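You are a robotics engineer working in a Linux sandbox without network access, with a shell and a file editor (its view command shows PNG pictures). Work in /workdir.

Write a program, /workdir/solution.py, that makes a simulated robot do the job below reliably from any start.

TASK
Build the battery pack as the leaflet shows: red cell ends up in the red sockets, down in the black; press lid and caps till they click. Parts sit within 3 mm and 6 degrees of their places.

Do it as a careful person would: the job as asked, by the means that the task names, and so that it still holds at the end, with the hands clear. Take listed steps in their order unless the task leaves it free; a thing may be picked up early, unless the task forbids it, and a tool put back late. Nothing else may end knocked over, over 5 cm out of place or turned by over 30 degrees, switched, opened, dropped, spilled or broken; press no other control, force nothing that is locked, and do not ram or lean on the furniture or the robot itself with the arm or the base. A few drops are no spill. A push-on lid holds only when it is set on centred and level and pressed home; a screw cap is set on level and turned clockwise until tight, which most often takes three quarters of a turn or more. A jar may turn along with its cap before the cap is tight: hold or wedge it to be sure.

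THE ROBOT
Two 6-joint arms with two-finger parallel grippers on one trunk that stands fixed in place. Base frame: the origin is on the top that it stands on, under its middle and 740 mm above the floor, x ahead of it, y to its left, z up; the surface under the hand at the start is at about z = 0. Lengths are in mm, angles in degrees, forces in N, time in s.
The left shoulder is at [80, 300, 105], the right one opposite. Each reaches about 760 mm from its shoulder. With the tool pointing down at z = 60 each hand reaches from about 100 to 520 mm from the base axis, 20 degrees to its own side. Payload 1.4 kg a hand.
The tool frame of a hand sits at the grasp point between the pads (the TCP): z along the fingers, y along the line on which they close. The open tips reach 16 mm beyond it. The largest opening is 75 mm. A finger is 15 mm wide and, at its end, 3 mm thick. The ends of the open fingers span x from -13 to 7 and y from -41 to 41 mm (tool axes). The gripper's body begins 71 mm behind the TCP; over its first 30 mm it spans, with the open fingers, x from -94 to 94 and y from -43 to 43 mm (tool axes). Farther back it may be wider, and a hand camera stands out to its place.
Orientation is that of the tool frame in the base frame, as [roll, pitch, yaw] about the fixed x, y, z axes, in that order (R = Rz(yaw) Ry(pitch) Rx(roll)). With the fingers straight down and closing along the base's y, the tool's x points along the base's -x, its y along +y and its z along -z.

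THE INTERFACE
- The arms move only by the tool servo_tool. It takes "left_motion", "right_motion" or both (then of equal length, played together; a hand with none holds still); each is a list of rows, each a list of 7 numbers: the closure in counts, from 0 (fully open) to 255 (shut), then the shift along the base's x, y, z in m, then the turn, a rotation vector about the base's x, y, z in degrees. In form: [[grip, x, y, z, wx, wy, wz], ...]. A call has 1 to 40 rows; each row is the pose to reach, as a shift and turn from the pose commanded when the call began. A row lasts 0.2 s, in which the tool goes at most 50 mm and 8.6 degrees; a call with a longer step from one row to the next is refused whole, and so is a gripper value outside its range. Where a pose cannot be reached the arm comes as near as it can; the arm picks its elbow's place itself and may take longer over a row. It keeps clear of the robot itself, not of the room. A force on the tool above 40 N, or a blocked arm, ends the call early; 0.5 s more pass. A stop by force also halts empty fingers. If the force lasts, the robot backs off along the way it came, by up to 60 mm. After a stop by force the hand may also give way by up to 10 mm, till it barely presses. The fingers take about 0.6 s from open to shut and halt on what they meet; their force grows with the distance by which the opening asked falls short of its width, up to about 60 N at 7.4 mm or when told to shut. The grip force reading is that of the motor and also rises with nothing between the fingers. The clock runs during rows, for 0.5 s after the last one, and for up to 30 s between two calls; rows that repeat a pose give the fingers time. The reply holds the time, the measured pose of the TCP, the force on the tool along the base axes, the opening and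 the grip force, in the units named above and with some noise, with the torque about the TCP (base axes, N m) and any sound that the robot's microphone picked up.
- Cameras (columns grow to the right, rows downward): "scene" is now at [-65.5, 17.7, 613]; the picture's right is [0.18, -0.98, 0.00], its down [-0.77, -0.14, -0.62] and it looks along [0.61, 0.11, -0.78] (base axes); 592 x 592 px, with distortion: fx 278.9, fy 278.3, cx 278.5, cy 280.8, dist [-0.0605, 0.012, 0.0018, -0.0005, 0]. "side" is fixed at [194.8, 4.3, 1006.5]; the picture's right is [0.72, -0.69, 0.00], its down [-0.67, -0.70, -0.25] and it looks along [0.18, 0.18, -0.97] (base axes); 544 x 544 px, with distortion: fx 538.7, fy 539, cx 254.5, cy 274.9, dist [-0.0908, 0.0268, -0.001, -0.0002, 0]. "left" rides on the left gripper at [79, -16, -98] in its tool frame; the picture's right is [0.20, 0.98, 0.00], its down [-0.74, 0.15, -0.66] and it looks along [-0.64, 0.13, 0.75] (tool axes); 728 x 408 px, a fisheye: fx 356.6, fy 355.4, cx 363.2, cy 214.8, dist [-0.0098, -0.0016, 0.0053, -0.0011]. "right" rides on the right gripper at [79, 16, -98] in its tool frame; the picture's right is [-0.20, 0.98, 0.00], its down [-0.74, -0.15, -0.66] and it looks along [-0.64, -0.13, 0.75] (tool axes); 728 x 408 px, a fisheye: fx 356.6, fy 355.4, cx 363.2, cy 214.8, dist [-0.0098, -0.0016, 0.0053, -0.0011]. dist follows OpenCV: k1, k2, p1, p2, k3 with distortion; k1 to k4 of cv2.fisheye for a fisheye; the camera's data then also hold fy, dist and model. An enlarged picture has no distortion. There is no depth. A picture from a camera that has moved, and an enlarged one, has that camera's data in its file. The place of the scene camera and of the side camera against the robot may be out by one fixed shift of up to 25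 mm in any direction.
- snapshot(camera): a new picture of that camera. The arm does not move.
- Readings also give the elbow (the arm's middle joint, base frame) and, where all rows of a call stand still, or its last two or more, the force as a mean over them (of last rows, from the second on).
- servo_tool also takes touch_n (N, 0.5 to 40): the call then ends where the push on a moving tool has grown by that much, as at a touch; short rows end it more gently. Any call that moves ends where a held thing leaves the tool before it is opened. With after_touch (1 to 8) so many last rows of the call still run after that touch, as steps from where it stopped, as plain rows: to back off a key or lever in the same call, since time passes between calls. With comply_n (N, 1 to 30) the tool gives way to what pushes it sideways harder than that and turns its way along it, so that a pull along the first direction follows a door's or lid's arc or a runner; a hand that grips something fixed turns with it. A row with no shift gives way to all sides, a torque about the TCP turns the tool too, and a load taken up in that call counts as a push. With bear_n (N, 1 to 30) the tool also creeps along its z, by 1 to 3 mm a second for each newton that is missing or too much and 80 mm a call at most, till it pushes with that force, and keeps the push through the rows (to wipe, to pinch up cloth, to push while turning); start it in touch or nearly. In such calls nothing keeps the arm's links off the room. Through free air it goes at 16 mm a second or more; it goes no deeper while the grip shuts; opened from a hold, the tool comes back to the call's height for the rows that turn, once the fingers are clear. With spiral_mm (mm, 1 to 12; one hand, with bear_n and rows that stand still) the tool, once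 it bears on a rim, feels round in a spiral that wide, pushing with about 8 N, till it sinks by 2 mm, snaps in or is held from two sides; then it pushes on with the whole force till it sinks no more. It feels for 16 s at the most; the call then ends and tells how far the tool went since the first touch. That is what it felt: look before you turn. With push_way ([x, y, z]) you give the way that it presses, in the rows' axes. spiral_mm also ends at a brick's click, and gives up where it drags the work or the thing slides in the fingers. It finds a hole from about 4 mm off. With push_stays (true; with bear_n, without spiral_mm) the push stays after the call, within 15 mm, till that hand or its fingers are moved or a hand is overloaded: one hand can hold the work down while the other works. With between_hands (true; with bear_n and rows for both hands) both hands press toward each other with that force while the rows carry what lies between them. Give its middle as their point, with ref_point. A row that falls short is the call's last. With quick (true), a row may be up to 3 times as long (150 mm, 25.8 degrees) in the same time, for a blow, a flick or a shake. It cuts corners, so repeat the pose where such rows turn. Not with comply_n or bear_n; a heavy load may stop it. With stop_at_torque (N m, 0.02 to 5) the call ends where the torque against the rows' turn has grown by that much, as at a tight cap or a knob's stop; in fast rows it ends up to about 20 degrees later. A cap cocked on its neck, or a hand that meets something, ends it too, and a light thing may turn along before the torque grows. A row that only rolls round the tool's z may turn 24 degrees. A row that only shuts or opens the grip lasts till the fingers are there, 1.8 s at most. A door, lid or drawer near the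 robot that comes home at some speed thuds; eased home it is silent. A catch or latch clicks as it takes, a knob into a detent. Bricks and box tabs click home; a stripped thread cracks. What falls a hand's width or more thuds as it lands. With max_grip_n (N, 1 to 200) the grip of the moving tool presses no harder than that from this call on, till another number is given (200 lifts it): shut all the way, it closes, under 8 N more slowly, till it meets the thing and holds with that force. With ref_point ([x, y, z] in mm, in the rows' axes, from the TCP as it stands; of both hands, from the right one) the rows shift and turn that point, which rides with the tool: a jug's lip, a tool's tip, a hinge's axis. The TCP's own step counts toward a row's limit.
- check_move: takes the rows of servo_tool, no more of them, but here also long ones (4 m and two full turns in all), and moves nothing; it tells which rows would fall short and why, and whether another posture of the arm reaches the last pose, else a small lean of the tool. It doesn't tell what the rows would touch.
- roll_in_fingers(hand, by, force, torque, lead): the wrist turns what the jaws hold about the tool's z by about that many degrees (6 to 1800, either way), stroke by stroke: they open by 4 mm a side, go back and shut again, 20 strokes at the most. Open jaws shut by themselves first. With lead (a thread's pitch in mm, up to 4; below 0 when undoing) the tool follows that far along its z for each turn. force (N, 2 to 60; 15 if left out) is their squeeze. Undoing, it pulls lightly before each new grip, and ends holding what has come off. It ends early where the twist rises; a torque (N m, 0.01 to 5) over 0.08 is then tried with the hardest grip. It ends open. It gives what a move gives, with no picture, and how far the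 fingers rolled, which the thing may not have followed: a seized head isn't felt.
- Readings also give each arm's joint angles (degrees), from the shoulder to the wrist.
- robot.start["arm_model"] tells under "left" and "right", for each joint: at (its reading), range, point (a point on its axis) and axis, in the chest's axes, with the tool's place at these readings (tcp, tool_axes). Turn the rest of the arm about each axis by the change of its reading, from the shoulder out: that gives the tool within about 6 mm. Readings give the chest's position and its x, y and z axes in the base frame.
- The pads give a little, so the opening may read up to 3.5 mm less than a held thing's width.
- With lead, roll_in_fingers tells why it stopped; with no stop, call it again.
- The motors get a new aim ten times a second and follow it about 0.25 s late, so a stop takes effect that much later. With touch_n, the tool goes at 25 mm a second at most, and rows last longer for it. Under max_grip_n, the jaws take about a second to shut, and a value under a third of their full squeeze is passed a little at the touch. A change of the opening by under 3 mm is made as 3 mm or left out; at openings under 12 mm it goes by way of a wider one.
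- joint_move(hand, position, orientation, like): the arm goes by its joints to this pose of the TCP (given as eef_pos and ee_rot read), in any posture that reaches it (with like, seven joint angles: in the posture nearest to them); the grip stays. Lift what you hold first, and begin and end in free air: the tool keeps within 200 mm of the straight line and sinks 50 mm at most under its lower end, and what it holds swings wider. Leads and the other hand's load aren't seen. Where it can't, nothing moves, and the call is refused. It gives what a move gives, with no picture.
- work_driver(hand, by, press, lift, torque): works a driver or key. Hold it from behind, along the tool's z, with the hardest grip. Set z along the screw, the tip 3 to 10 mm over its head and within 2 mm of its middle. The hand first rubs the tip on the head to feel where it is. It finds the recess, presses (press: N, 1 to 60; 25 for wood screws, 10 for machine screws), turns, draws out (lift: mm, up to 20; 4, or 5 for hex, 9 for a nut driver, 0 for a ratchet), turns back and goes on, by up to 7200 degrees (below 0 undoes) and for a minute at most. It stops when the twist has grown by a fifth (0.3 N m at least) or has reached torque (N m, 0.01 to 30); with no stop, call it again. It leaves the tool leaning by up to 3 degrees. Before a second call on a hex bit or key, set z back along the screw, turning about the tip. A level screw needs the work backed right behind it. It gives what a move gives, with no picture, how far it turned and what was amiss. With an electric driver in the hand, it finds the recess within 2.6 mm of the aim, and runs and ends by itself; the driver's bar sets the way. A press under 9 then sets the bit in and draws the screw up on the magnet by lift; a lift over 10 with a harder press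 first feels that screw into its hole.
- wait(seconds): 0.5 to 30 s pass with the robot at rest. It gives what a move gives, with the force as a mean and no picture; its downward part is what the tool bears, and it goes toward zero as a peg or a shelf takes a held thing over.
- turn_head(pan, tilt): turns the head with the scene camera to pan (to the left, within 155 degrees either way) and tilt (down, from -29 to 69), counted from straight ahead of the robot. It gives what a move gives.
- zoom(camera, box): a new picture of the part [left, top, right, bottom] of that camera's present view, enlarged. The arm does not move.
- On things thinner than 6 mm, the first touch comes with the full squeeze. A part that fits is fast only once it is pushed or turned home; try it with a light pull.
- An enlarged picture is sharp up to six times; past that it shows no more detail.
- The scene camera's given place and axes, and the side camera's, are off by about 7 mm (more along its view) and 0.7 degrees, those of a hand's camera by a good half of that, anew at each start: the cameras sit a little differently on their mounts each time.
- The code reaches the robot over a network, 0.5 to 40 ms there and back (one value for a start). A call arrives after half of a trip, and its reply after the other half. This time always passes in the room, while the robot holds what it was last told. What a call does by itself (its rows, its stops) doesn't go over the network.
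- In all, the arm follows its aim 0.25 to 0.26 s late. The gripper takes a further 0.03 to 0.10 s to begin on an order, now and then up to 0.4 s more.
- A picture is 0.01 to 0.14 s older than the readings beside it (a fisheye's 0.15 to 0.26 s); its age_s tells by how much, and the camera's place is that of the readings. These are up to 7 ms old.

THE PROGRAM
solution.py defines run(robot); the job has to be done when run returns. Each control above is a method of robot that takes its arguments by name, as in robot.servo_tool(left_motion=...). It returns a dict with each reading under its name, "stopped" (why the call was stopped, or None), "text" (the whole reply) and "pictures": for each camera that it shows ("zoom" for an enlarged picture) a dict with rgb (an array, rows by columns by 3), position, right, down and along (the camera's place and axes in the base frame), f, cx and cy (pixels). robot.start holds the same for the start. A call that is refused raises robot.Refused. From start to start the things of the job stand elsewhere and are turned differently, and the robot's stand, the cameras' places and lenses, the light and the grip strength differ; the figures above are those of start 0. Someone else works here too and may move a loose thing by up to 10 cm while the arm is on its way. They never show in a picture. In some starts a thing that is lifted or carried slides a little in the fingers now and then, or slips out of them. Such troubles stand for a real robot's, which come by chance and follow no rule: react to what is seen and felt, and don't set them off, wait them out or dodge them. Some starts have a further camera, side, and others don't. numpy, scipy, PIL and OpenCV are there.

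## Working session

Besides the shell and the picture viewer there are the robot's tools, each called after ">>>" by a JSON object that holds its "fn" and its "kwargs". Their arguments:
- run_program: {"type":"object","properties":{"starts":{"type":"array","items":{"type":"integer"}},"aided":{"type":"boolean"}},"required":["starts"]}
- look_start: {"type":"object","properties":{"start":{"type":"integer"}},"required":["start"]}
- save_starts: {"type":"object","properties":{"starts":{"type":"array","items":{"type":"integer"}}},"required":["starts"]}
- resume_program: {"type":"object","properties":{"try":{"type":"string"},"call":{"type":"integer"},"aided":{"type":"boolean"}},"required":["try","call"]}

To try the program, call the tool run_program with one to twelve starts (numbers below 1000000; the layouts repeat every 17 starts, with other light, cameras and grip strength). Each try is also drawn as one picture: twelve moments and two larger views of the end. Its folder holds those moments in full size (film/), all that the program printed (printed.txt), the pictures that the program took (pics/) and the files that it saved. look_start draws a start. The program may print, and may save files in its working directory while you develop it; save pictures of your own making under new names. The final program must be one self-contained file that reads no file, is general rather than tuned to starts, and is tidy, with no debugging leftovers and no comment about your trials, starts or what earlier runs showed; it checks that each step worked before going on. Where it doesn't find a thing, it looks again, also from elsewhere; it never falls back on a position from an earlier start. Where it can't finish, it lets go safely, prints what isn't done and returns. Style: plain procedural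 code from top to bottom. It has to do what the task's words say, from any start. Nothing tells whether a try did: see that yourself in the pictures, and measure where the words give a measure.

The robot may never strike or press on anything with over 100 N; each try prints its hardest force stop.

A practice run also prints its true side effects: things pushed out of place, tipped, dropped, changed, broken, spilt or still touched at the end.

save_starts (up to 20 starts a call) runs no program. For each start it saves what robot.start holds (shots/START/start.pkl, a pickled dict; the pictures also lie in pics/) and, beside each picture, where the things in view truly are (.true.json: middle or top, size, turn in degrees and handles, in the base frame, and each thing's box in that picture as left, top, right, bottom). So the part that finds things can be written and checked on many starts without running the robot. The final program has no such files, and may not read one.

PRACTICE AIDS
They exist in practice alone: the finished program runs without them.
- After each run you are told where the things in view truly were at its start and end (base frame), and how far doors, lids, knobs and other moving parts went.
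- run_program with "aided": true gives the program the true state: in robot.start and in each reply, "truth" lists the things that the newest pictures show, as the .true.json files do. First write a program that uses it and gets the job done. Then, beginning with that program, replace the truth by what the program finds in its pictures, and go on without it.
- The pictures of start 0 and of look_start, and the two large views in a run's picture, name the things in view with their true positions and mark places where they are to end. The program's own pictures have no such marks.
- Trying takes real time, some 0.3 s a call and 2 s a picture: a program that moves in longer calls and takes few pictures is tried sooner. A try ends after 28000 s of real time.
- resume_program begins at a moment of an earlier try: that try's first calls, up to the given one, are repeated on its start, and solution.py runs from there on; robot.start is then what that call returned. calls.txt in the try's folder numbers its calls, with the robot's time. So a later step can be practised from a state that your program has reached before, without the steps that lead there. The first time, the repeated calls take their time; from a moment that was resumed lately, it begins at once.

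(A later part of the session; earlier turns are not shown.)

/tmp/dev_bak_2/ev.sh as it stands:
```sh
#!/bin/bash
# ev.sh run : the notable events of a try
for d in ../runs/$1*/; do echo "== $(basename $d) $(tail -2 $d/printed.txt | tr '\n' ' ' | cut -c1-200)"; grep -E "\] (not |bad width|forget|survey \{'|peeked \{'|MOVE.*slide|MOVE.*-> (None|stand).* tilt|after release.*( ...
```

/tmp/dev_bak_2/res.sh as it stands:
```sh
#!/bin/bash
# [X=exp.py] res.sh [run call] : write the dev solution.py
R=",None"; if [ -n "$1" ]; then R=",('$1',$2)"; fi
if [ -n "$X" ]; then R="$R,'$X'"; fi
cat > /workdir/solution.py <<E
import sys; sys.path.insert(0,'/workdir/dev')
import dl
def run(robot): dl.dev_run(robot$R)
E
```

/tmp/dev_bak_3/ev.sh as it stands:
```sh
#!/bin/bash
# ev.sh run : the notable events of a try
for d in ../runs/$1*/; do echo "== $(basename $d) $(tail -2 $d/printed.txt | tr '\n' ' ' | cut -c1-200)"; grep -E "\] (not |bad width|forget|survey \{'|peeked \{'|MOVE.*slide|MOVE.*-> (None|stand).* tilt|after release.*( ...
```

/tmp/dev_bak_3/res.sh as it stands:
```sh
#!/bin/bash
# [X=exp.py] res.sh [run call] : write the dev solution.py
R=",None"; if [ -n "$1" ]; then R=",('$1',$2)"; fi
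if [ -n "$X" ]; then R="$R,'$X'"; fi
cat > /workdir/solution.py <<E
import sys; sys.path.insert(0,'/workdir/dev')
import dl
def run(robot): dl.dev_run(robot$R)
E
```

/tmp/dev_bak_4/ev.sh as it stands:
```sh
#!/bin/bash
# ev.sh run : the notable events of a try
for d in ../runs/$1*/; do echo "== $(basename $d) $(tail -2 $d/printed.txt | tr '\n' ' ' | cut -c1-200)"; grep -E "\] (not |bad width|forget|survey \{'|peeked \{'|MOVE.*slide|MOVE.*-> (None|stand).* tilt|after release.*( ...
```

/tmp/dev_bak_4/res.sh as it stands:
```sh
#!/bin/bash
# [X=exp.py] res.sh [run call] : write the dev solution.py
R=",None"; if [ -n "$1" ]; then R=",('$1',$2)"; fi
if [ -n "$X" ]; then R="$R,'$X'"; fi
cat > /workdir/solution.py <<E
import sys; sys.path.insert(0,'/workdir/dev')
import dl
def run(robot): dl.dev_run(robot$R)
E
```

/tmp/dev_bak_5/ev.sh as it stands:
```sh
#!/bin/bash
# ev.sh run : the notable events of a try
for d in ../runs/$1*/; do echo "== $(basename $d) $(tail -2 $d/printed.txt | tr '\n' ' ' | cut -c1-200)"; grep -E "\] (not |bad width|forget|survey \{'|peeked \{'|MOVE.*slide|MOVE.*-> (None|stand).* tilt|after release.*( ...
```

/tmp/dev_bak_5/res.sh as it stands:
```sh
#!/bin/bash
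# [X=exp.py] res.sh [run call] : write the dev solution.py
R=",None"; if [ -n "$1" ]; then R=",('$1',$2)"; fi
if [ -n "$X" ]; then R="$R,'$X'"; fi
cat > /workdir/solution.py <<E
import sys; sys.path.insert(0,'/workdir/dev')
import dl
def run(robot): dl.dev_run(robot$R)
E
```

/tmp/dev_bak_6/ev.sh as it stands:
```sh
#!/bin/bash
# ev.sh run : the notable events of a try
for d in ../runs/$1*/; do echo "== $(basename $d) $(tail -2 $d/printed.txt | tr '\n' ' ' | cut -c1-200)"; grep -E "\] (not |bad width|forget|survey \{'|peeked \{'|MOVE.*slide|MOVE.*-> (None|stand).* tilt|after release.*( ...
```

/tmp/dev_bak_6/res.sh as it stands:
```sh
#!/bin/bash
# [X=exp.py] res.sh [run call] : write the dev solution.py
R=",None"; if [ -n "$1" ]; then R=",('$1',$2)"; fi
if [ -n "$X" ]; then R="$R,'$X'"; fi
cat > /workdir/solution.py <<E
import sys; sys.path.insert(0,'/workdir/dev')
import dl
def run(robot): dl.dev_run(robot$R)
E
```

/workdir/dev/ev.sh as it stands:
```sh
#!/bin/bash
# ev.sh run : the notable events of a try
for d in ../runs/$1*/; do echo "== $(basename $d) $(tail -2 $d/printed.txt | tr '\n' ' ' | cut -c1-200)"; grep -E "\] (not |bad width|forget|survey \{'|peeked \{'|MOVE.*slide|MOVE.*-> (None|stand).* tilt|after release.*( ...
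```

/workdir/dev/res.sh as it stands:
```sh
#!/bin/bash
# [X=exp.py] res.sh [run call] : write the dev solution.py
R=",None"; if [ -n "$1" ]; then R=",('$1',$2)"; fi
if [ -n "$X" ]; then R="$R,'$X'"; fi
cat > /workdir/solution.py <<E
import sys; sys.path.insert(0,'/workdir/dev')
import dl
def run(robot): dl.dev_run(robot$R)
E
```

View /tmp/c.png

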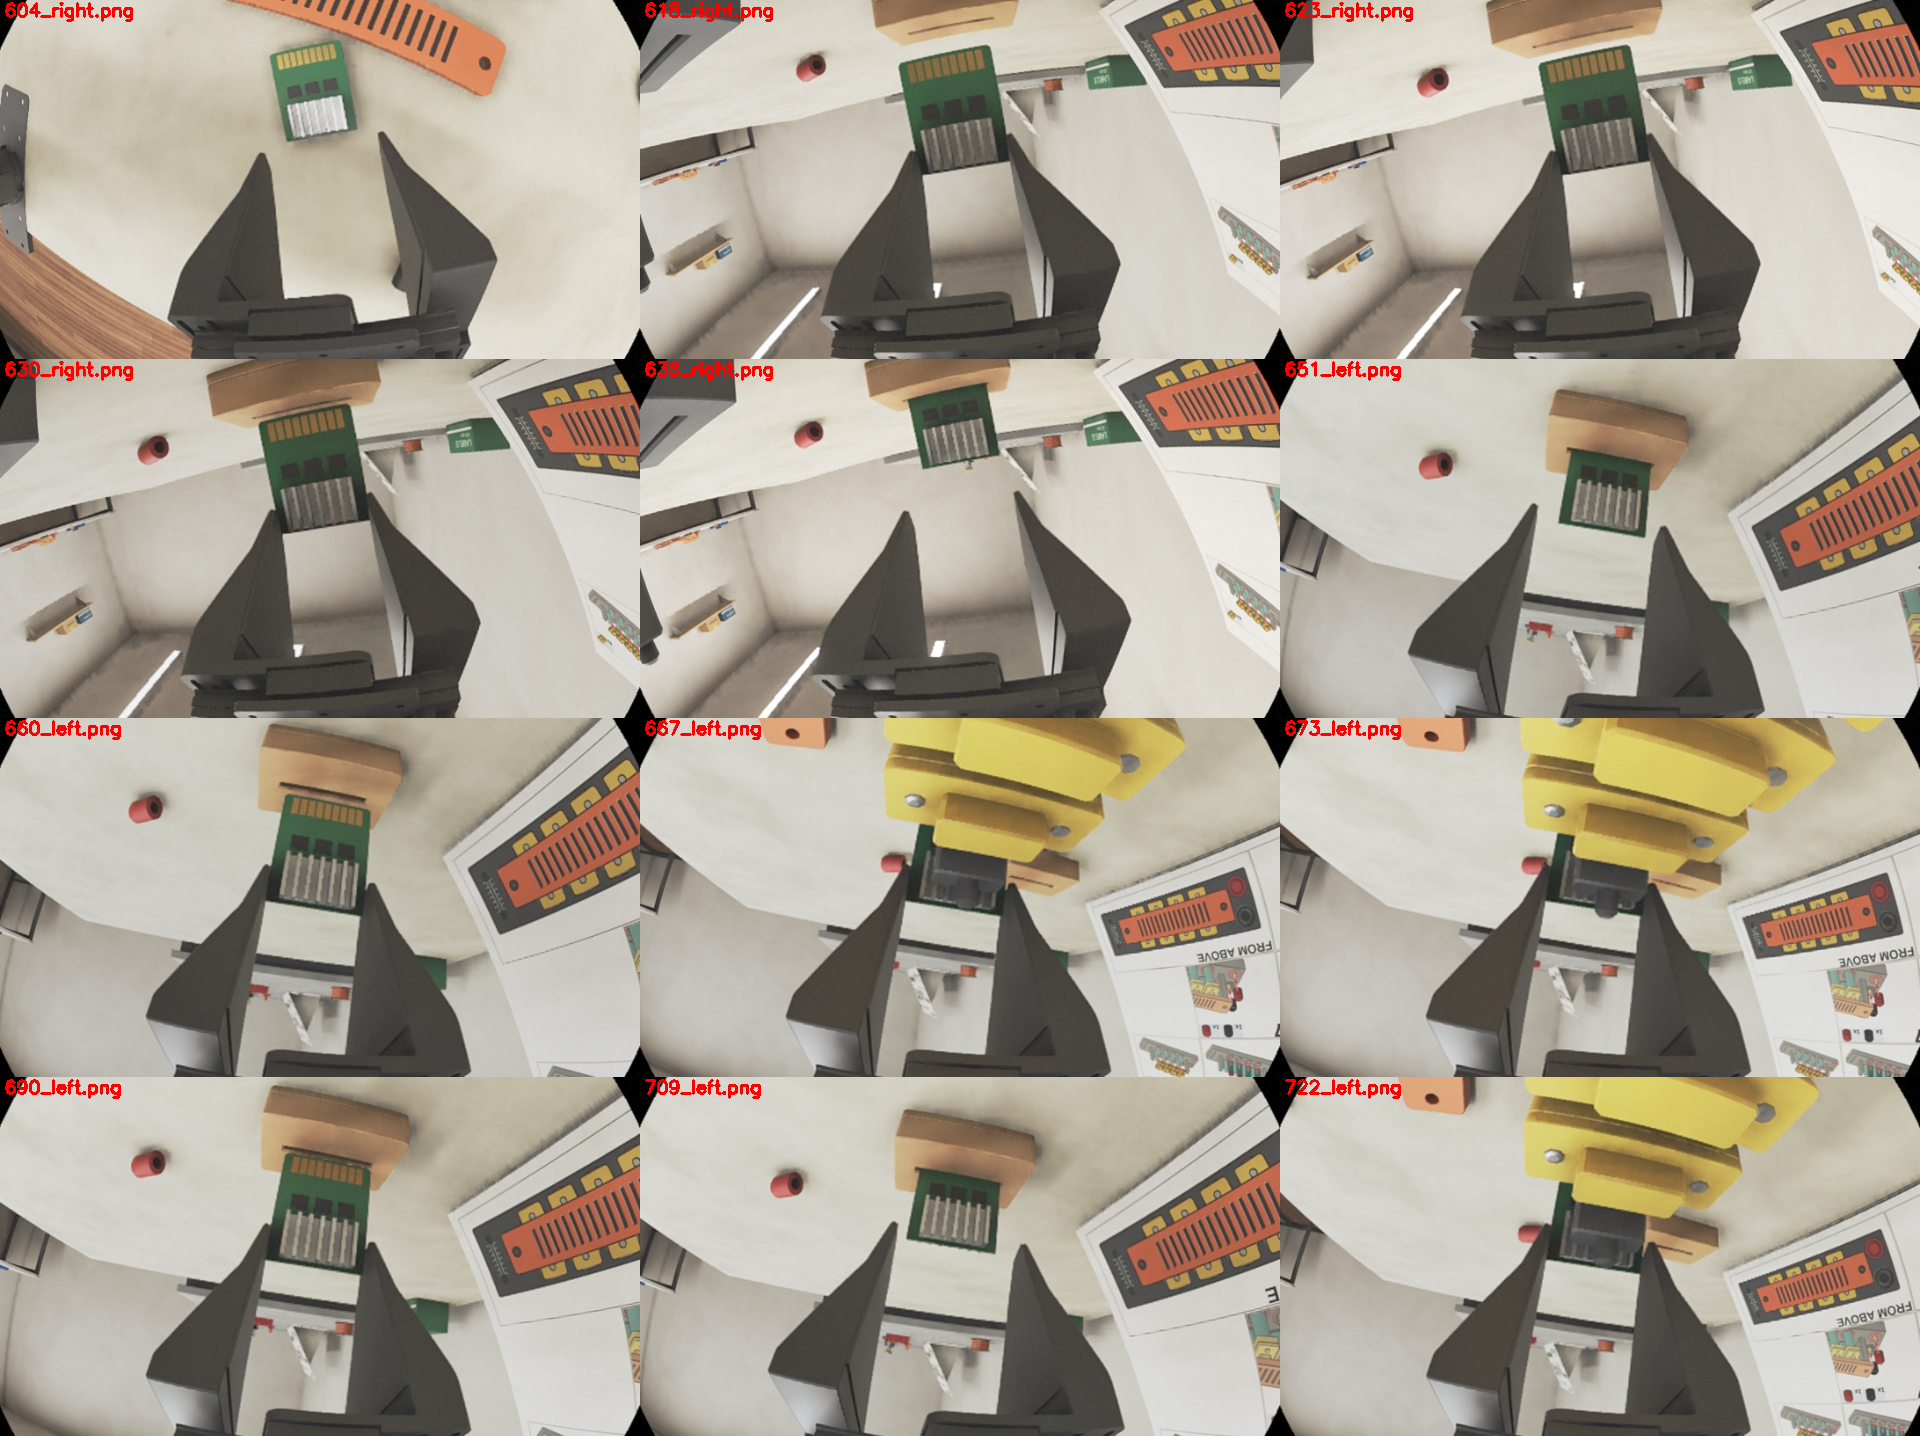

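View /tmp/a.png

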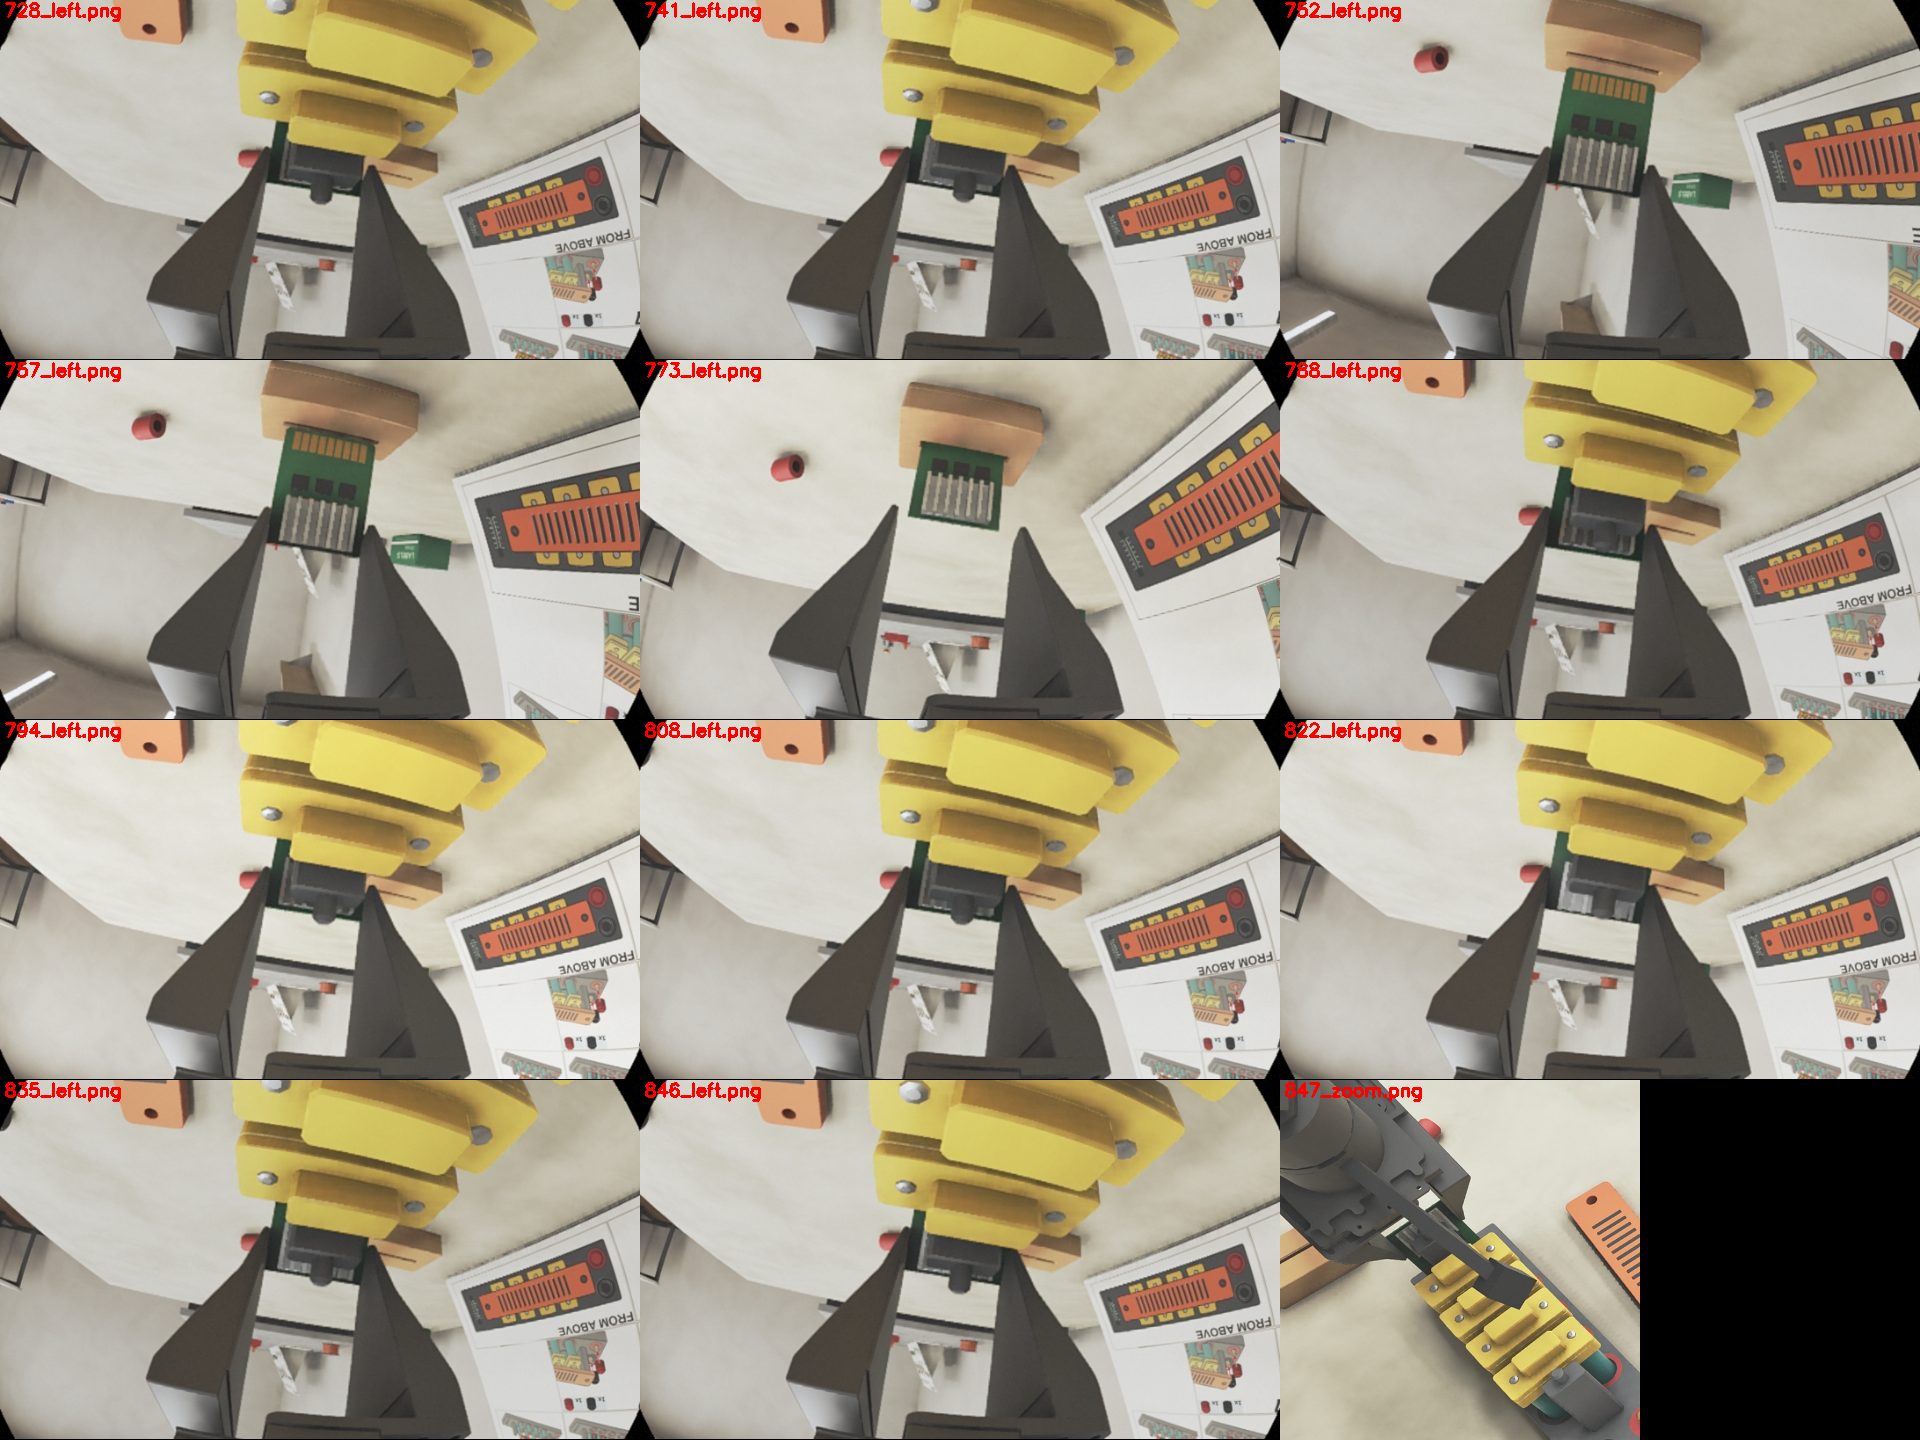

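```bash
cd /workdir/dev; ./res.sh
```

```text
(no output)
```

>>> {"fn": "run_program", "kwargs": {"starts": [618,635,652,669,686,624], "aided": true}}

```text
start 618: the program ran to its end; ended at 2065 s after 1025 calls; force stops 4, the hardest at 40 N; side effects: none; picture: runs/047_start618/film.png
truly, at the start (base frame, mm): cell holder middle [356.0, 30.0, 48.0], turned 6.0 degrees; pack cell middle [96.0, -146.0, 33.0], turned -139.0 degrees; pack cell middle [366.0, 129.0, 33.0], turned -123.0 degrees; pack cell middle [128.0, 25.0, 33.0], turned -127.0 degrees; pack cell middle [54.0, -69.0, 33.0], turned 107.0 degrees; pack cell middle [69.0, 145.0, 38.0], turned 4.0 degrees; pack cell middle [107.0, 107.0, 38.0], turned 4.0 degrees; pack cell middle [143.0, 109.0, 38.0], turned 4.0 degrees; pack cell middle [177.0, 151.0, 38.0], turned 4.0 degrees; contact bridge middle [417.0, 197.0, 12.0], turned 61.0 degrees; contact bridge middle [643.0, 114.0, 12.0], turned 176.0 degrees; contact bridge middle [691.0, 184.0, 12.0], turned -91.0 degrees; contact bridge middle [685.0, -45.0, 12.0], turned -36.0 degrees; balancer board middle [370.0, -122.0, 7.0], turned -58.0 degrees; pack lid middle [380.0, -62.0, 5.0], turned 0.0 degrees; red terminal cap middle [625.0, 11.0, 9.0], turned 23.0 degrees
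truly, at the end (base frame, mm): cell holder middle [356.0, 30.0, 48.0], turned 6.0 degrees; pack cell middle [341.0, 10.0, 40.0], turned -161.0 degrees; pack cell middle [307.0, 6.0, 40.0], turned -99.0 degrees; pack cell middle [408.0, 17.0, 40.0], turned 166.0 degrees; pack cell middle [375.0, 14.0, 40.0], turned 37.0 degrees; pack cell middle [303.0, 42.0, 40.0], turned -70.0 degrees; pack cell middle [337.0, 45.0, 40.0], turned -71.0 degrees; pack cell middle [371.0, 49.0, 40.0], turned 33.0 degrees; pack cell middle [405.0, 53.0, 40.0], turned 3.0 degrees; contact bridge middle [406.0, 35.0, 75.0], turned 6.0 degrees; contact bridge middle [372.0, 31.0, 75.0], turned -173.0 degrees; contact bridge middle [305.0, 25.0, 75.0], turned -174.0 degrees; contact bridge middle [339.0, 28.0, 75.0], turned 6.0 degrees; balancer board middle [463.0, 41.0, 35.0], turned 6.0 degrees; pack lid middle [356.0, 30.0, 92.0], turned 6.0 degrees; red terminal cap middle [251.0, 0.0, 36.0], turned 39.0 degrees
Not done: black cap at (-107, 18).
calls 1025 real 2509 clock 2064.6

start 635: the program ran to its end; ended at 1694 s after 927 calls; force stops 0; side effects: none; picture: runs/047_start635/film.png
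truly, at the start (base frame, mm): cell holder middle [356.0, 30.0, 48.0], turned 6.0 degrees; pack cell middle [96.0, -146.0, 33.0], turned -139.0 degrees; pack cell middle [366.0, 129.0, 33.0], turned -123.0 degrees; pack cell middle [128.0, 25.0, 33.0], turned -127.0 degrees; pack cell middle [54.0, -69.0, 33.0], turned 107.0 degrees; pack cell middle [69.0, 145.0, 38.0], turned 4.0 degrees; pack cell middle [107.0, 107.0, 38.0], turned 4.0 degrees; pack cell middle [143.0, 109.0, 38.0], turned 4.0 degrees; pack cell middle [177.0, 151.0, 38.0], turned 4.0 degrees; contact bridge middle [417.0, 197.0, 12.0], turned 61.0 degrees; contact bridge middle [643.0, 114.0, 12.0], turned 176.0 degrees; contact bridge middle [691.0, 184.0, 12.0], turned -91.0 degrees; contact bridge middle [685.0, -45.0, 12.0], turned -36.0 degrees; balancer board middle [370.0, -122.0, 7.0], turned -58.0 degrees; pack lid middle [380.0, -62.0, 5.0], turned 0.0 degrees; red terminal cap middle [625.0, 11.0, 9.0], turned 23.0 degrees
truly, at the end (base frame, mm): cell holder middle [356.0, 29.0, 48.0], turned 6.0 degrees; pack cell middle [374.0, 13.0, 40.0], turned -163.0 degrees; pack cell middle [341.0, 10.0, 40.0], turned -84.0 degrees; pack cell middle [307.0, 6.0, 40.0], turned 97.0 degrees; pack cell middle [408.0, 17.0, 40.0], turned 36.0 degrees; pack cell middle [404.0, 53.0, 40.0], turned -70.0 degrees; pack cell middle [371.0, 49.0, 40.0], turned -55.0 degrees; pack cell middle [303.0, 42.0, 40.0], turned 44.0 degrees; pack cell middle [337.0, 46.0, 40.0], turned -48.0 degrees; contact bridge middle [406.0, 35.0, 75.0], turned 7.0 degrees; contact bridge middle [372.0, 31.0, 75.0], turned -174.0 degrees; contact bridge middle [305.0, 24.0, 75.0], turned -174.0 degrees; contact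 bridge middle [339.0, 28.0, 75.0], turned 6.0 degrees; balancer board middle [463.0, 41.0, 35.0], turned 6.0 degrees; pack lid middle [356.0, 29.0, 92.0], turned 6.0 degrees; red terminal cap middle [251.0, 0.0, 36.0], turned 82.0 degrees
The cell slipped in the left hand.
The pack is built.
calls 927 real 1890 clock 1694.1

start 652: the program ran to its end; ended at 1510 s after 817 calls; force stops 0; side effects: none; picture: runs/047_start652/film.png
truly, at the start (base frame, mm): cell holder middle [356.0, 30.0, 48.0], turned 6.0 degrees; pack cell middle [96.0, -146.0, 33.0], turned -139.0 degrees; pack cell middle [366.0, 129.0, 33.0], turned -123.0 degrees; pack cell middle [128.0, 25.0, 33.0], turned -127.0 degrees; pack cell middle [54.0, -69.0, 33.0], turned 107.0 degrees; pack cell middle [69.0, 145.0, 38.0], turned 4.0 degrees; pack cell middle [107.0, 107.0, 38.0], turned 4.0 degrees; pack cell middle [143.0, 109.0, 38.0], turned 4.0 degrees; pack cell middle [177.0, 151.0, 38.0], turned 4.0 degrees; contact bridge middle [417.0, 197.0, 12.0], turned 61.0 degrees; contact bridge middle [643.0, 114.0, 12.0], turned 176.0 degrees; contact bridge middle [691.0, 184.0, 12.0], turned -91.0 degrees; contact bridge middle [685.0, -45.0, 12.0], turned -36.0 degrees; balancer board middle [370.0, -122.0, 7.0], turned -58.0 degrees; pack lid middle [380.0, -62.0, 5.0], turned 0.0 degrees; red terminal cap middle [625.0, 11.0, 9.0], turned 23.0 degrees
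truly, at the end (base frame, mm): cell holder middle [356.0, 30.0, 48.0], turned 6.0 degrees; pack cell middle [307.0, 6.0, 40.0], turned -175.0 degrees; pack cell middle [341.0, 10.0, 40.0], turned -85.0 degrees; pack cell middle [408.0, 17.0, 40.0], turned 177.0 degrees; pack cell middle [374.0, 14.0, 40.0], turned 36.0 degrees; pack cell middle [303.0, 42.0, 40.0], turned -69.0 degrees; pack cell middle [337.0, 46.0, 40.0], turned -68.0 degrees; pack cell middle [371.0, 49.0, 40.0], turned 34.0 degrees; pack cell middle [405.0, 53.0, 40.0], turned 5.0 degrees; contact bridge middle [407.0, 35.0, 75.0], turned 6.0 degrees; contact bridge middle [373.0, 31.0, 75.0], turned -174.0 degrees; contact bridge middle [305.0, 24.0, 75.0], turned -174.0 degrees; contact bridge middle [339.0, 28.0, 75.0], turned 6.0 degrees; balancer board middle [463.0, 41.0, 35.0], turned 6.0 degrees; pack lid middle [356.0, 30.0, 93.0], turned 6.0 degrees; red terminal cap middle [251.0, 0.0, 36.0], turned 82.0 degrees
The pack is built.
calls 817 real 1762 clock 1509.5

start 669: the program ran to its end; ended at 2256 s after 1113 calls; force stops 0; side effects: none; picture: runs/047_start669/film.png
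truly, at the start (base frame, mm): cell holder middle [356.0, 30.0, 48.0], turned 6.0 degrees; pack cell middle [96.0, -146.0, 33.0], turned -139.0 degrees; pack cell middle [366.0, 129.0, 33.0], turned -123.0 degrees; pack cell middle [128.0, 25.0, 33.0], turned -127.0 degrees; pack cell middle [54.0, -69.0, 33.0], turned 107.0 degrees; pack cell middle [69.0, 145.0, 38.0], turned 4.0 degrees; pack cell middle [107.0, 107.0, 38.0], turned 4.0 degrees; pack cell middle [143.0, 109.0, 38.0], turned 4.0 degrees; pack cell middle [177.0, 151.0, 38.0], turned 4.0 degrees; contact bridge middle [417.0, 197.0, 12.0], turned 61.0 degrees; contact bridge middle [643.0, 114.0, 12.0], turned 176.0 degrees; contact bridge middle [691.0, 184.0, 12.0], turned -91.0 degrees; contact bridge middle [685.0, -45.0, 12.0], turned -36.0 degrees; balancer board middle [370.0, -122.0, 7.0], turned -58.0 degrees; pack lid middle [380.0, -62.0, 5.0], turned 0.0 degrees; red terminal cap middle [625.0, 11.0, 9.0], turned 23.0 degrees
truly, at the end (base frame, mm): cell holder middle [356.0, 30.0, 48.0], turned 6.0 degrees; pack cell middle [341.0, 10.0, 40.0], turned -176.0 degrees; pack cell middle [307.0, 6.0, 40.0], turned -101.0 degrees; pack cell middle [408.0, 17.0, 40.0], turned -166.0 degrees; pack cell middle [374.0, 14.0, 40.0], turned 37.0 degrees; pack cell middle [303.0, 42.0, 40.0], turned -67.0 degrees; pack cell middle [337.0, 46.0, 40.0], turned -56.0 degrees; pack cell middle [371.0, 49.0, 40.0], turned 31.0 degrees; pack cell middle [405.0, 53.0, 40.0], turned 0.0 degrees; contact bridge middle [406.0, 35.0, 75.0], turned 6.0 degrees; contact bridge middle [372.0, 32.0, 75.0], turned -174.0 degrees; contact bridge middle [305.0, 24.0, 75.0], turned -174.0 degrees; contact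 bridge middle [339.0, 28.0, 75.0], turned 6.0 degrees; balancer board middle [463.0, 41.0, 35.0], turned 6.0 degrees; pack lid middle [356.0, 30.0, 92.0], turned 6.0 degrees; red terminal cap middle [251.0, 0.0, 36.0], turned 13.0 degrees
Not done: black cap at (-107, 18).
calls 1113 real 2457 clock 2256.2

start 686: the program ran to its end; ended at 1611 s after 860 calls; force stops 0; side effects: none; picture: runs/047_start686/film.png
truly, at the start (base frame, mm): cell holder middle [356.0, 30.0, 48.0], turned 6.0 degrees; pack cell middle [96.0, -146.0, 33.0], turned -139.0 degrees; pack cell middle [366.0, 129.0, 33.0], turned -123.0 degrees; pack cell middle [128.0, 25.0, 33.0], turned -127.0 degrees; pack cell middle [54.0, -69.0, 33.0], turned 107.0 degrees; pack cell middle [69.0, 145.0, 38.0], turned 4.0 degrees; pack cell middle [107.0, 107.0, 38.0], turned 4.0 degrees; pack cell middle [143.0, 109.0, 38.0], turned 4.0 degrees; pack cell middle [177.0, 151.0, 38.0], turned 4.0 degrees; contact bridge middle [417.0, 197.0, 12.0], turned 61.0 degrees; contact bridge middle [643.0, 114.0, 12.0], turned 176.0 degrees; contact bridge middle [691.0, 184.0, 12.0], turned -91.0 degrees; contact bridge middle [685.0, -45.0, 12.0], turned -36.0 degrees; balancer board middle [370.0, -122.0, 7.0], turned -58.0 degrees; pack lid middle [380.0, -62.0, 5.0], turned 0.0 degrees; red terminal cap middle [625.0, 11.0, 9.0], turned 23.0 degrees
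truly, at the end (base frame, mm): cell holder middle [356.0, 30.0, 48.0], turned 6.0 degrees; pack cell middle [341.0, 10.0, 40.0], turned -177.0 degrees; pack cell middle [307.0, 6.0, 40.0], turned -105.0 degrees; pack cell middle [409.0, 17.0, 40.0], turned 163.0 degrees; pack cell middle [375.0, 14.0, 40.0], turned 20.0 degrees; pack cell middle [337.0, 46.0, 40.0], turned -82.0 degrees; pack cell middle [371.0, 49.0, 40.0], turned -55.0 degrees; pack cell middle [405.0, 53.0, 40.0], turned 2.0 degrees; pack cell middle [303.0, 42.0, 40.0], turned -53.0 degrees; contact bridge middle [407.0, 35.0, 75.0], turned 6.0 degrees; contact bridge middle [305.0, 24.0, 75.0], turned -174.0 degrees; contact bridge middle [339.0, 28.0, 75.0], turned -174.0 degrees; contact bridge middle [373.0, 32.0, 75.0], turned 6.0 degrees; balancer board middle [464.0, 41.0, 35.0], turned 6.0 degrees; pack lid middle [356.0, 30.0, 92.0], turned 6.0 degrees; red terminal cap middle [251.0, 0.0, 36.0], turned -113.0 degrees
The pack is built.
calls 860 real 1876 clock 1610.9

start 624: the program ran to its end; ended at 2087 s after 1075 calls; force stops 0; side effects: none; picture: runs/047_start624/film.png
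truly, at the start (base frame, mm): cell holder middle [380.0, 38.0, 48.0], turned 0.0 degrees; pack cell middle [300.0, -147.0, 33.0], turned -124.0 degrees; pack cell middle [171.0, -49.0, 33.0], turned -156.0 degrees; pack cell middle [382.0, 192.0, 33.0], turned 84.0 degrees; pack cell middle [312.0, -92.0, 33.0], turned -180.0 degrees; pack cell middle [85.0, 98.0, 38.0], turned 23.0 degrees; pack cell middle [134.0, 75.0, 38.0], turned 23.0 degrees; pack cell middle [167.0, 89.0, 38.0], turned 23.0 degrees; pack cell middle [184.0, 140.0, 38.0], turned 23.0 degrees; contact bridge middle [762.0, 102.0, 12.0], turned -45.0 degrees; contact bridge middle [628.0, -45.0, 12.0], turned -161.0 degrees; contact bridge middle [442.0, 153.0, 12.0], turned -48.0 degrees; contact bridge middle [500.0, -177.0, 12.0], turned -64.0 degrees; balancer board middle [689.0, 183.0, 7.0], turned -14.0 degrees; pack lid middle [443.0, -70.0, 5.0], turned -7.0 degrees; red terminal cap middle [625.0, 67.0, 9.0], turned 162.0 degrees
truly, at the end (base frame, mm): cell holder middle [322.0, -13.0, 48.0], turned 2.0 degrees; pack cell middle [305.0, -31.0, 40.0], turned -139.0 degrees; pack cell middle [339.0, -30.0, 40.0], turned -90.0 degrees; pack cell middle [373.0, -29.0, 40.0], turned 100.0 degrees; pack cell middle [271.0, -32.0, 40.0], turned -132.0 degrees; pack cell middle [338.0, 6.0, 40.0], turned 107.0 degrees; pack cell middle [270.0, 4.0, 40.0], turned 90.0 degrees; pack cell middle [304.0, 5.0, 40.0], turned 20.0 degrees; pack cell middle [372.0, 7.0, 40.0], turned 62.0 degrees; contact bridge middle [271.0, -15.0, 75.0], turned 2.0 degrees; contact bridge middle [305.0, -14.0, 75.0], turned -178.0 degrees; contact bridge middle [373.0, -12.0, 75.0], turned 2.0 degrees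; contact bridge middle [339.0, -12.0, 75.0], turned 2.0 degrees; balancer board middle [430.0, -9.0, 35.0], turned 2.0 degrees; pack lid middle [322.0, -13.0, 92.0], turned 2.0 degrees; red terminal cap middle [215.0, -34.0, 36.0], turned 107.0 degrees
Not done: black cap at (-107, 18).
calls 1075 real 2334 clock 2081.0
```

```bash
cd /workdir/dev; ./ev.sh 047 110 | grep -v "pressing" | uniq -f1 -c | cut -c5-125 | awk -F'[][]' '/==/ || $2>480' | head -170
```

```text
  1 == 047_start618 Not done: black cap at (-107, 18). calls 1025 real 2509 clock 2064.6 
  1 [507] MOVE right board None [366 -106 7] -> stand [586 120 5] tilt 26 65
  1 [525] not ready high board
  1 [543] MOVE left board None [238 -104 7] -> stand [583 118 5] tilt 34 55
  1 [736] MOVE right red_cap None [635 -5 8] slide [-138 -80. 0.] tilt 45
  1 [754] forget red_cap [635 -5 8]
  1 [755] MOVE right red_cap None [501 -81 9] slide [-51 -30. 0.] tilt 20
  1 [760] NSW red_cap True True 6 179
  1 [761] MOVE right red_cap None [500 -81 9] slide [-51 -30. 0.] tilt 20
  1 [776] forget red_cap [501 -81 8]
  2 [897] after release black_cap None 0
  1 [911] NSW black_cap True True 25 133
  1 [912] forget black_cap [255 32 28]
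  1 [941] MOVE left black_cap None [46 -34 11.] slide [19. 32 0.] tilt 60
  1 [946] NSW black_cap False True 4 0
  2 [947] MOVE left black_cap None [46 -34 11.] slide [19. 32 0.] tilt 60
  1 [960] NSW black_cap False True 5 4e-15
  1 [961] MOVE left black_cap None [46 -34 11.] slide [19. 32 0.] tilt 60
  1 [964] NSW black_cap False True 5 4e-15
  1 [965] MOVE left black_cap None [46 -34 11.] slide [19. 32 0.] tilt 60
  1 [968] NSW black_cap False True 5 4e-15
  1 [969] MOVE left black_cap None [46 -34 11.] slide [19. 32 0.] tilt 60
  1 [974] NSW black_cap False True 5 4e-15
  1 [975] MOVE left black_cap None [46 -34 11.] slide [19. 32 0.] tilt 60
  1 [978] NSW black_cap False True 5 4e-15
  2 [979] MOVE left black_cap None [46 -34 11.] slide [19. 32 0.] tilt 60
  1 [990] NSW black_cap False True 5 8e-05
  1 [991] MOVE left black_cap None [46 -34 11.] slide [19. 32 0.] tilt 60
  1 [994] NSW black_cap False True 5 2e-15
  2 [995] MOVE left black_cap None [46 -34 11.] slide [19. 32 0.] tilt 60
  1 [1008] NSW black_cap False True 5 2e-15
  1 [1009] MOVE left black_cap None [46 -34 11.] slide [19. 32 0.] tilt 60
  1 [1012] NSW black_cap False True 5 2e-15
  1 [1013] MOVE left black_cap None [46 -34 11.] slide [19. 32 0.] tilt 60
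  1 [1018] NSW black_cap False True 5 2e-15
  1 [1019] MOVE left black_cap None [46 -34 11.] slide [19. 32 0.] tilt 60
  1 [1022] NSW black_cap False True 5 2e-15
  1 == 047_start624 Not done: black cap at (-107, 18). calls 1075 real 2334 clock 2081.0 
  1 [490] forget bridge 4 [720 52 0]
  1 [534] MOVE left board None [676 194 6] -> None [241. -95 7.] tilt 48 48
  1 [569] MOVE left board None [216 17 6] -> stand [585 136 5] tilt 25 65
  1 [606] after release board None 0
  1 [698] MOVE left red_cap None [641 71 8] slide [-51 -30. 0.] tilt 38
  1 [714] forget red_cap [641 71 8]
  1 [715] MOVE right red_cap None [590 42 8] -> None [210 15 9] tilt 45 45
  1 [809] MOVE left black_cap None [616 211 8] slide [-125. 0. 0.] tilt 30
  1 [824] forget black_cap [616 211 8]
  1 [829] MOVE left black_cap None [490 212. 9] -> None [165 -44 9] tilt 10 10
  1 [902] after release black_cap None 0
  1 [917] NSW black_cap True True 25 125
  1 [918] MOVE left holder None [395 40 0] slide [-60 -60 0.] tilt 25
  1 [938] forget black_cap [286 60 28]
  1 [938] forget holder [395 40 0]
  1 [961] survey {'black_cap': 1}
  1 [996] peeked {'black_cap': 1}
  2 [1009] forget black_cap [143 -332 9]
  1 [1030] survey {'black_cap': 1}
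  1 [1065] peeked {'black_cap': 1}
  1 == 047_start635 The pack is built. calls 927 real 1890 clock 1694.1 
  1 [527] MOVE right bridge 3 None [697 -56 0] slide [-138 -80. 0.] tilt 52
  1 [554] forget bridge 3 [698 -56 0]
  1 [587] MOVE right board None [358 -88 6] -> stand [586 123 5] tilt 25 65
  1 [602] not ready high board
  1 [626] MOVE left board None [238 -104 7] -> stand [585 122 5] tilt 34 55
  1 [675] NSW board True True 1 1
  1 [763] MOVE right red_cap None [637 0 8] slide [-138 -80. 0.] tilt 45
  1 [781] forget red_cap [638 -0 8]
  1 [782] MOVE right red_cap None [496 -80 9] -> None [329 -119 9] tilt 5 5
  1 == 047_start652 The pack is built. calls 817 real 1762 clock 1509.5 
  1 [489] forget bridge 3 [692 -59 0]
  1 [530] MOVE right board None [365 -103 7] -> stand [586 122 5] tilt 26 65
  1 [649] MOVE right red_cap None [638 -0 8] slide [-138 -80. 0.] tilt 45
  1 [664] forget red_cap [638 -0 8]
  1 [665] MOVE right red_cap None [497 -78 9] -> None [374 -194 9] tilt 5 5
  1 == 047_start669 Not done: black cap at (-107, 18). calls 1113 real 2457 clock 2256.2 
  1 [503] not placed board
  1 [528] MOVE left board None [238 -104 7] -> stand [585 120 5] tilt 34 55
  1 [676] MOVE right red_cap None [637 -1 8] slide [-138 -80. 0.] tilt 45
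  1 [680] forget red_cap [637 -1 8]
  1 [680] NSW red_cap True False inf 0
  1 [680] MOVE right red_cap None [685 55 9.] slide [-67 -18 0.] tilt 66
  1 [700] forget red_cap [685 55 8]
  1 [701] MOVE left red_cap None [648 48 9] slide [-57 -15 0.] tilt 45
  1 [721] forget red_cap [648 48 8]
  1 [722] MOVE right red_cap None [594 31 8] slide [-113 -113 0.] tilt 45
  1 [738] forget red_cap [594 31 8]
  2 [828] after release black_cap None 0
  1 [845] NSW black_cap True True 23 95
  1 [846] forget black_cap [259 32 32]
  1 [868] survey {'black_cap': 1}
  1 [903] peeked {'black_cap': 1}
  1 [924] survey {'black_cap': 1}
  2 [934] forget black_cap [-12 -102. 11]
  1 [958] survey {'black_cap': 1}
  1 [993] peeked {'black_cap': 1}
  1 [1016] survey {'black_cap': 1}
  1 [1051] peeked {'black_cap': 1}
  1 [1075] survey {'black_cap': 1}
  1 [1110] peeked {'black_cap': 1}
  1 == 047_start686 The pack is built. calls 860 real 1876 clock 1610.9 
  1 [492] forget bridge 2 [704 67 0]
  1 [533] MOVE right board None [366 -104 7] -> stand [585 122 5] tilt 25 65
  1 [671] MOVE right red_cap None [638 -0 8] slide [-49 -49 0.] tilt 60
  1 [688] forget red_cap [638 -0 8]
  1 [689] MOVE left red_cap None [610 -30 9] -> None [149 -15 9] tilt 48 48
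```

```bash
cd /workdir/dev; ls; wc -l p*.py; ls /workdir/runs | tail -20
```

```text
__pycache__
build.py
built_027.py
built_032.py
built_033.py
built_041.py
built_046.py
cal17.pkl
crop.py
data
dl.py
ed.py
ev.sh
fails
gs.py
p0_base.py
p1_kin.py
p2_shapes.py
p3_fit.py
p4_belief.py
p5_look.py
p6_find.py
p7_room.py
p8_plan.py
p9_move.py
pA_watch.py
pB_job.py
replay.py
res.sh
show.py
sim.py
t1.py
t10.py
t11.py
t12.py
t13.py
t14.py
t15.py
t16.py
t17.py
t18.py
t19.py
t2.py
t20.py
t21.py
t22.py
t23.py
t24.py
t25.py
t26.py
t27.py
t28.py
t29.py
t3.py
t30.py
t31.py
t32.py
t33.py
t34.py
t35.py
t36.py
t37.py
t38.py
t39.py
t4.py
t40.py
t41.py
t42.py
t43.py
t44.py
t45.py
t46.py
t47.py
t48.py
t49.py
t5.py
t50.py
t51.py
t52.py
t53.py
t54.py
t55.py
t56.py
t57.py
t58.py
t59.py
t6.py
t7.py
t8.py
t9.py
tr.sh
x0.py
x1.py
x2.py
x3.py
x4.py
x5.py
x6.py
   119 p0_base.py
    72 p1_kin.py
   172 p2_shapes.py
   229 p3_fit.py
   178 p4_belief.py
    68 p5_look.py
   283 p6_find.py
   192 p7_room.py
   418 p8_plan.py
   168 p9_move.py
   379 pA_watch.py
   436 pB_job.py
  2714 total
045_start610
045_start611
046_start612
046_start613
046_start614
046_start615
046_start616
046_start617
046_start618
046_start619
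046_start620
046_start621
046_start622
046_start627
047_start618
047_start624
047_start635
047_start652
047_start669
047_start686
```

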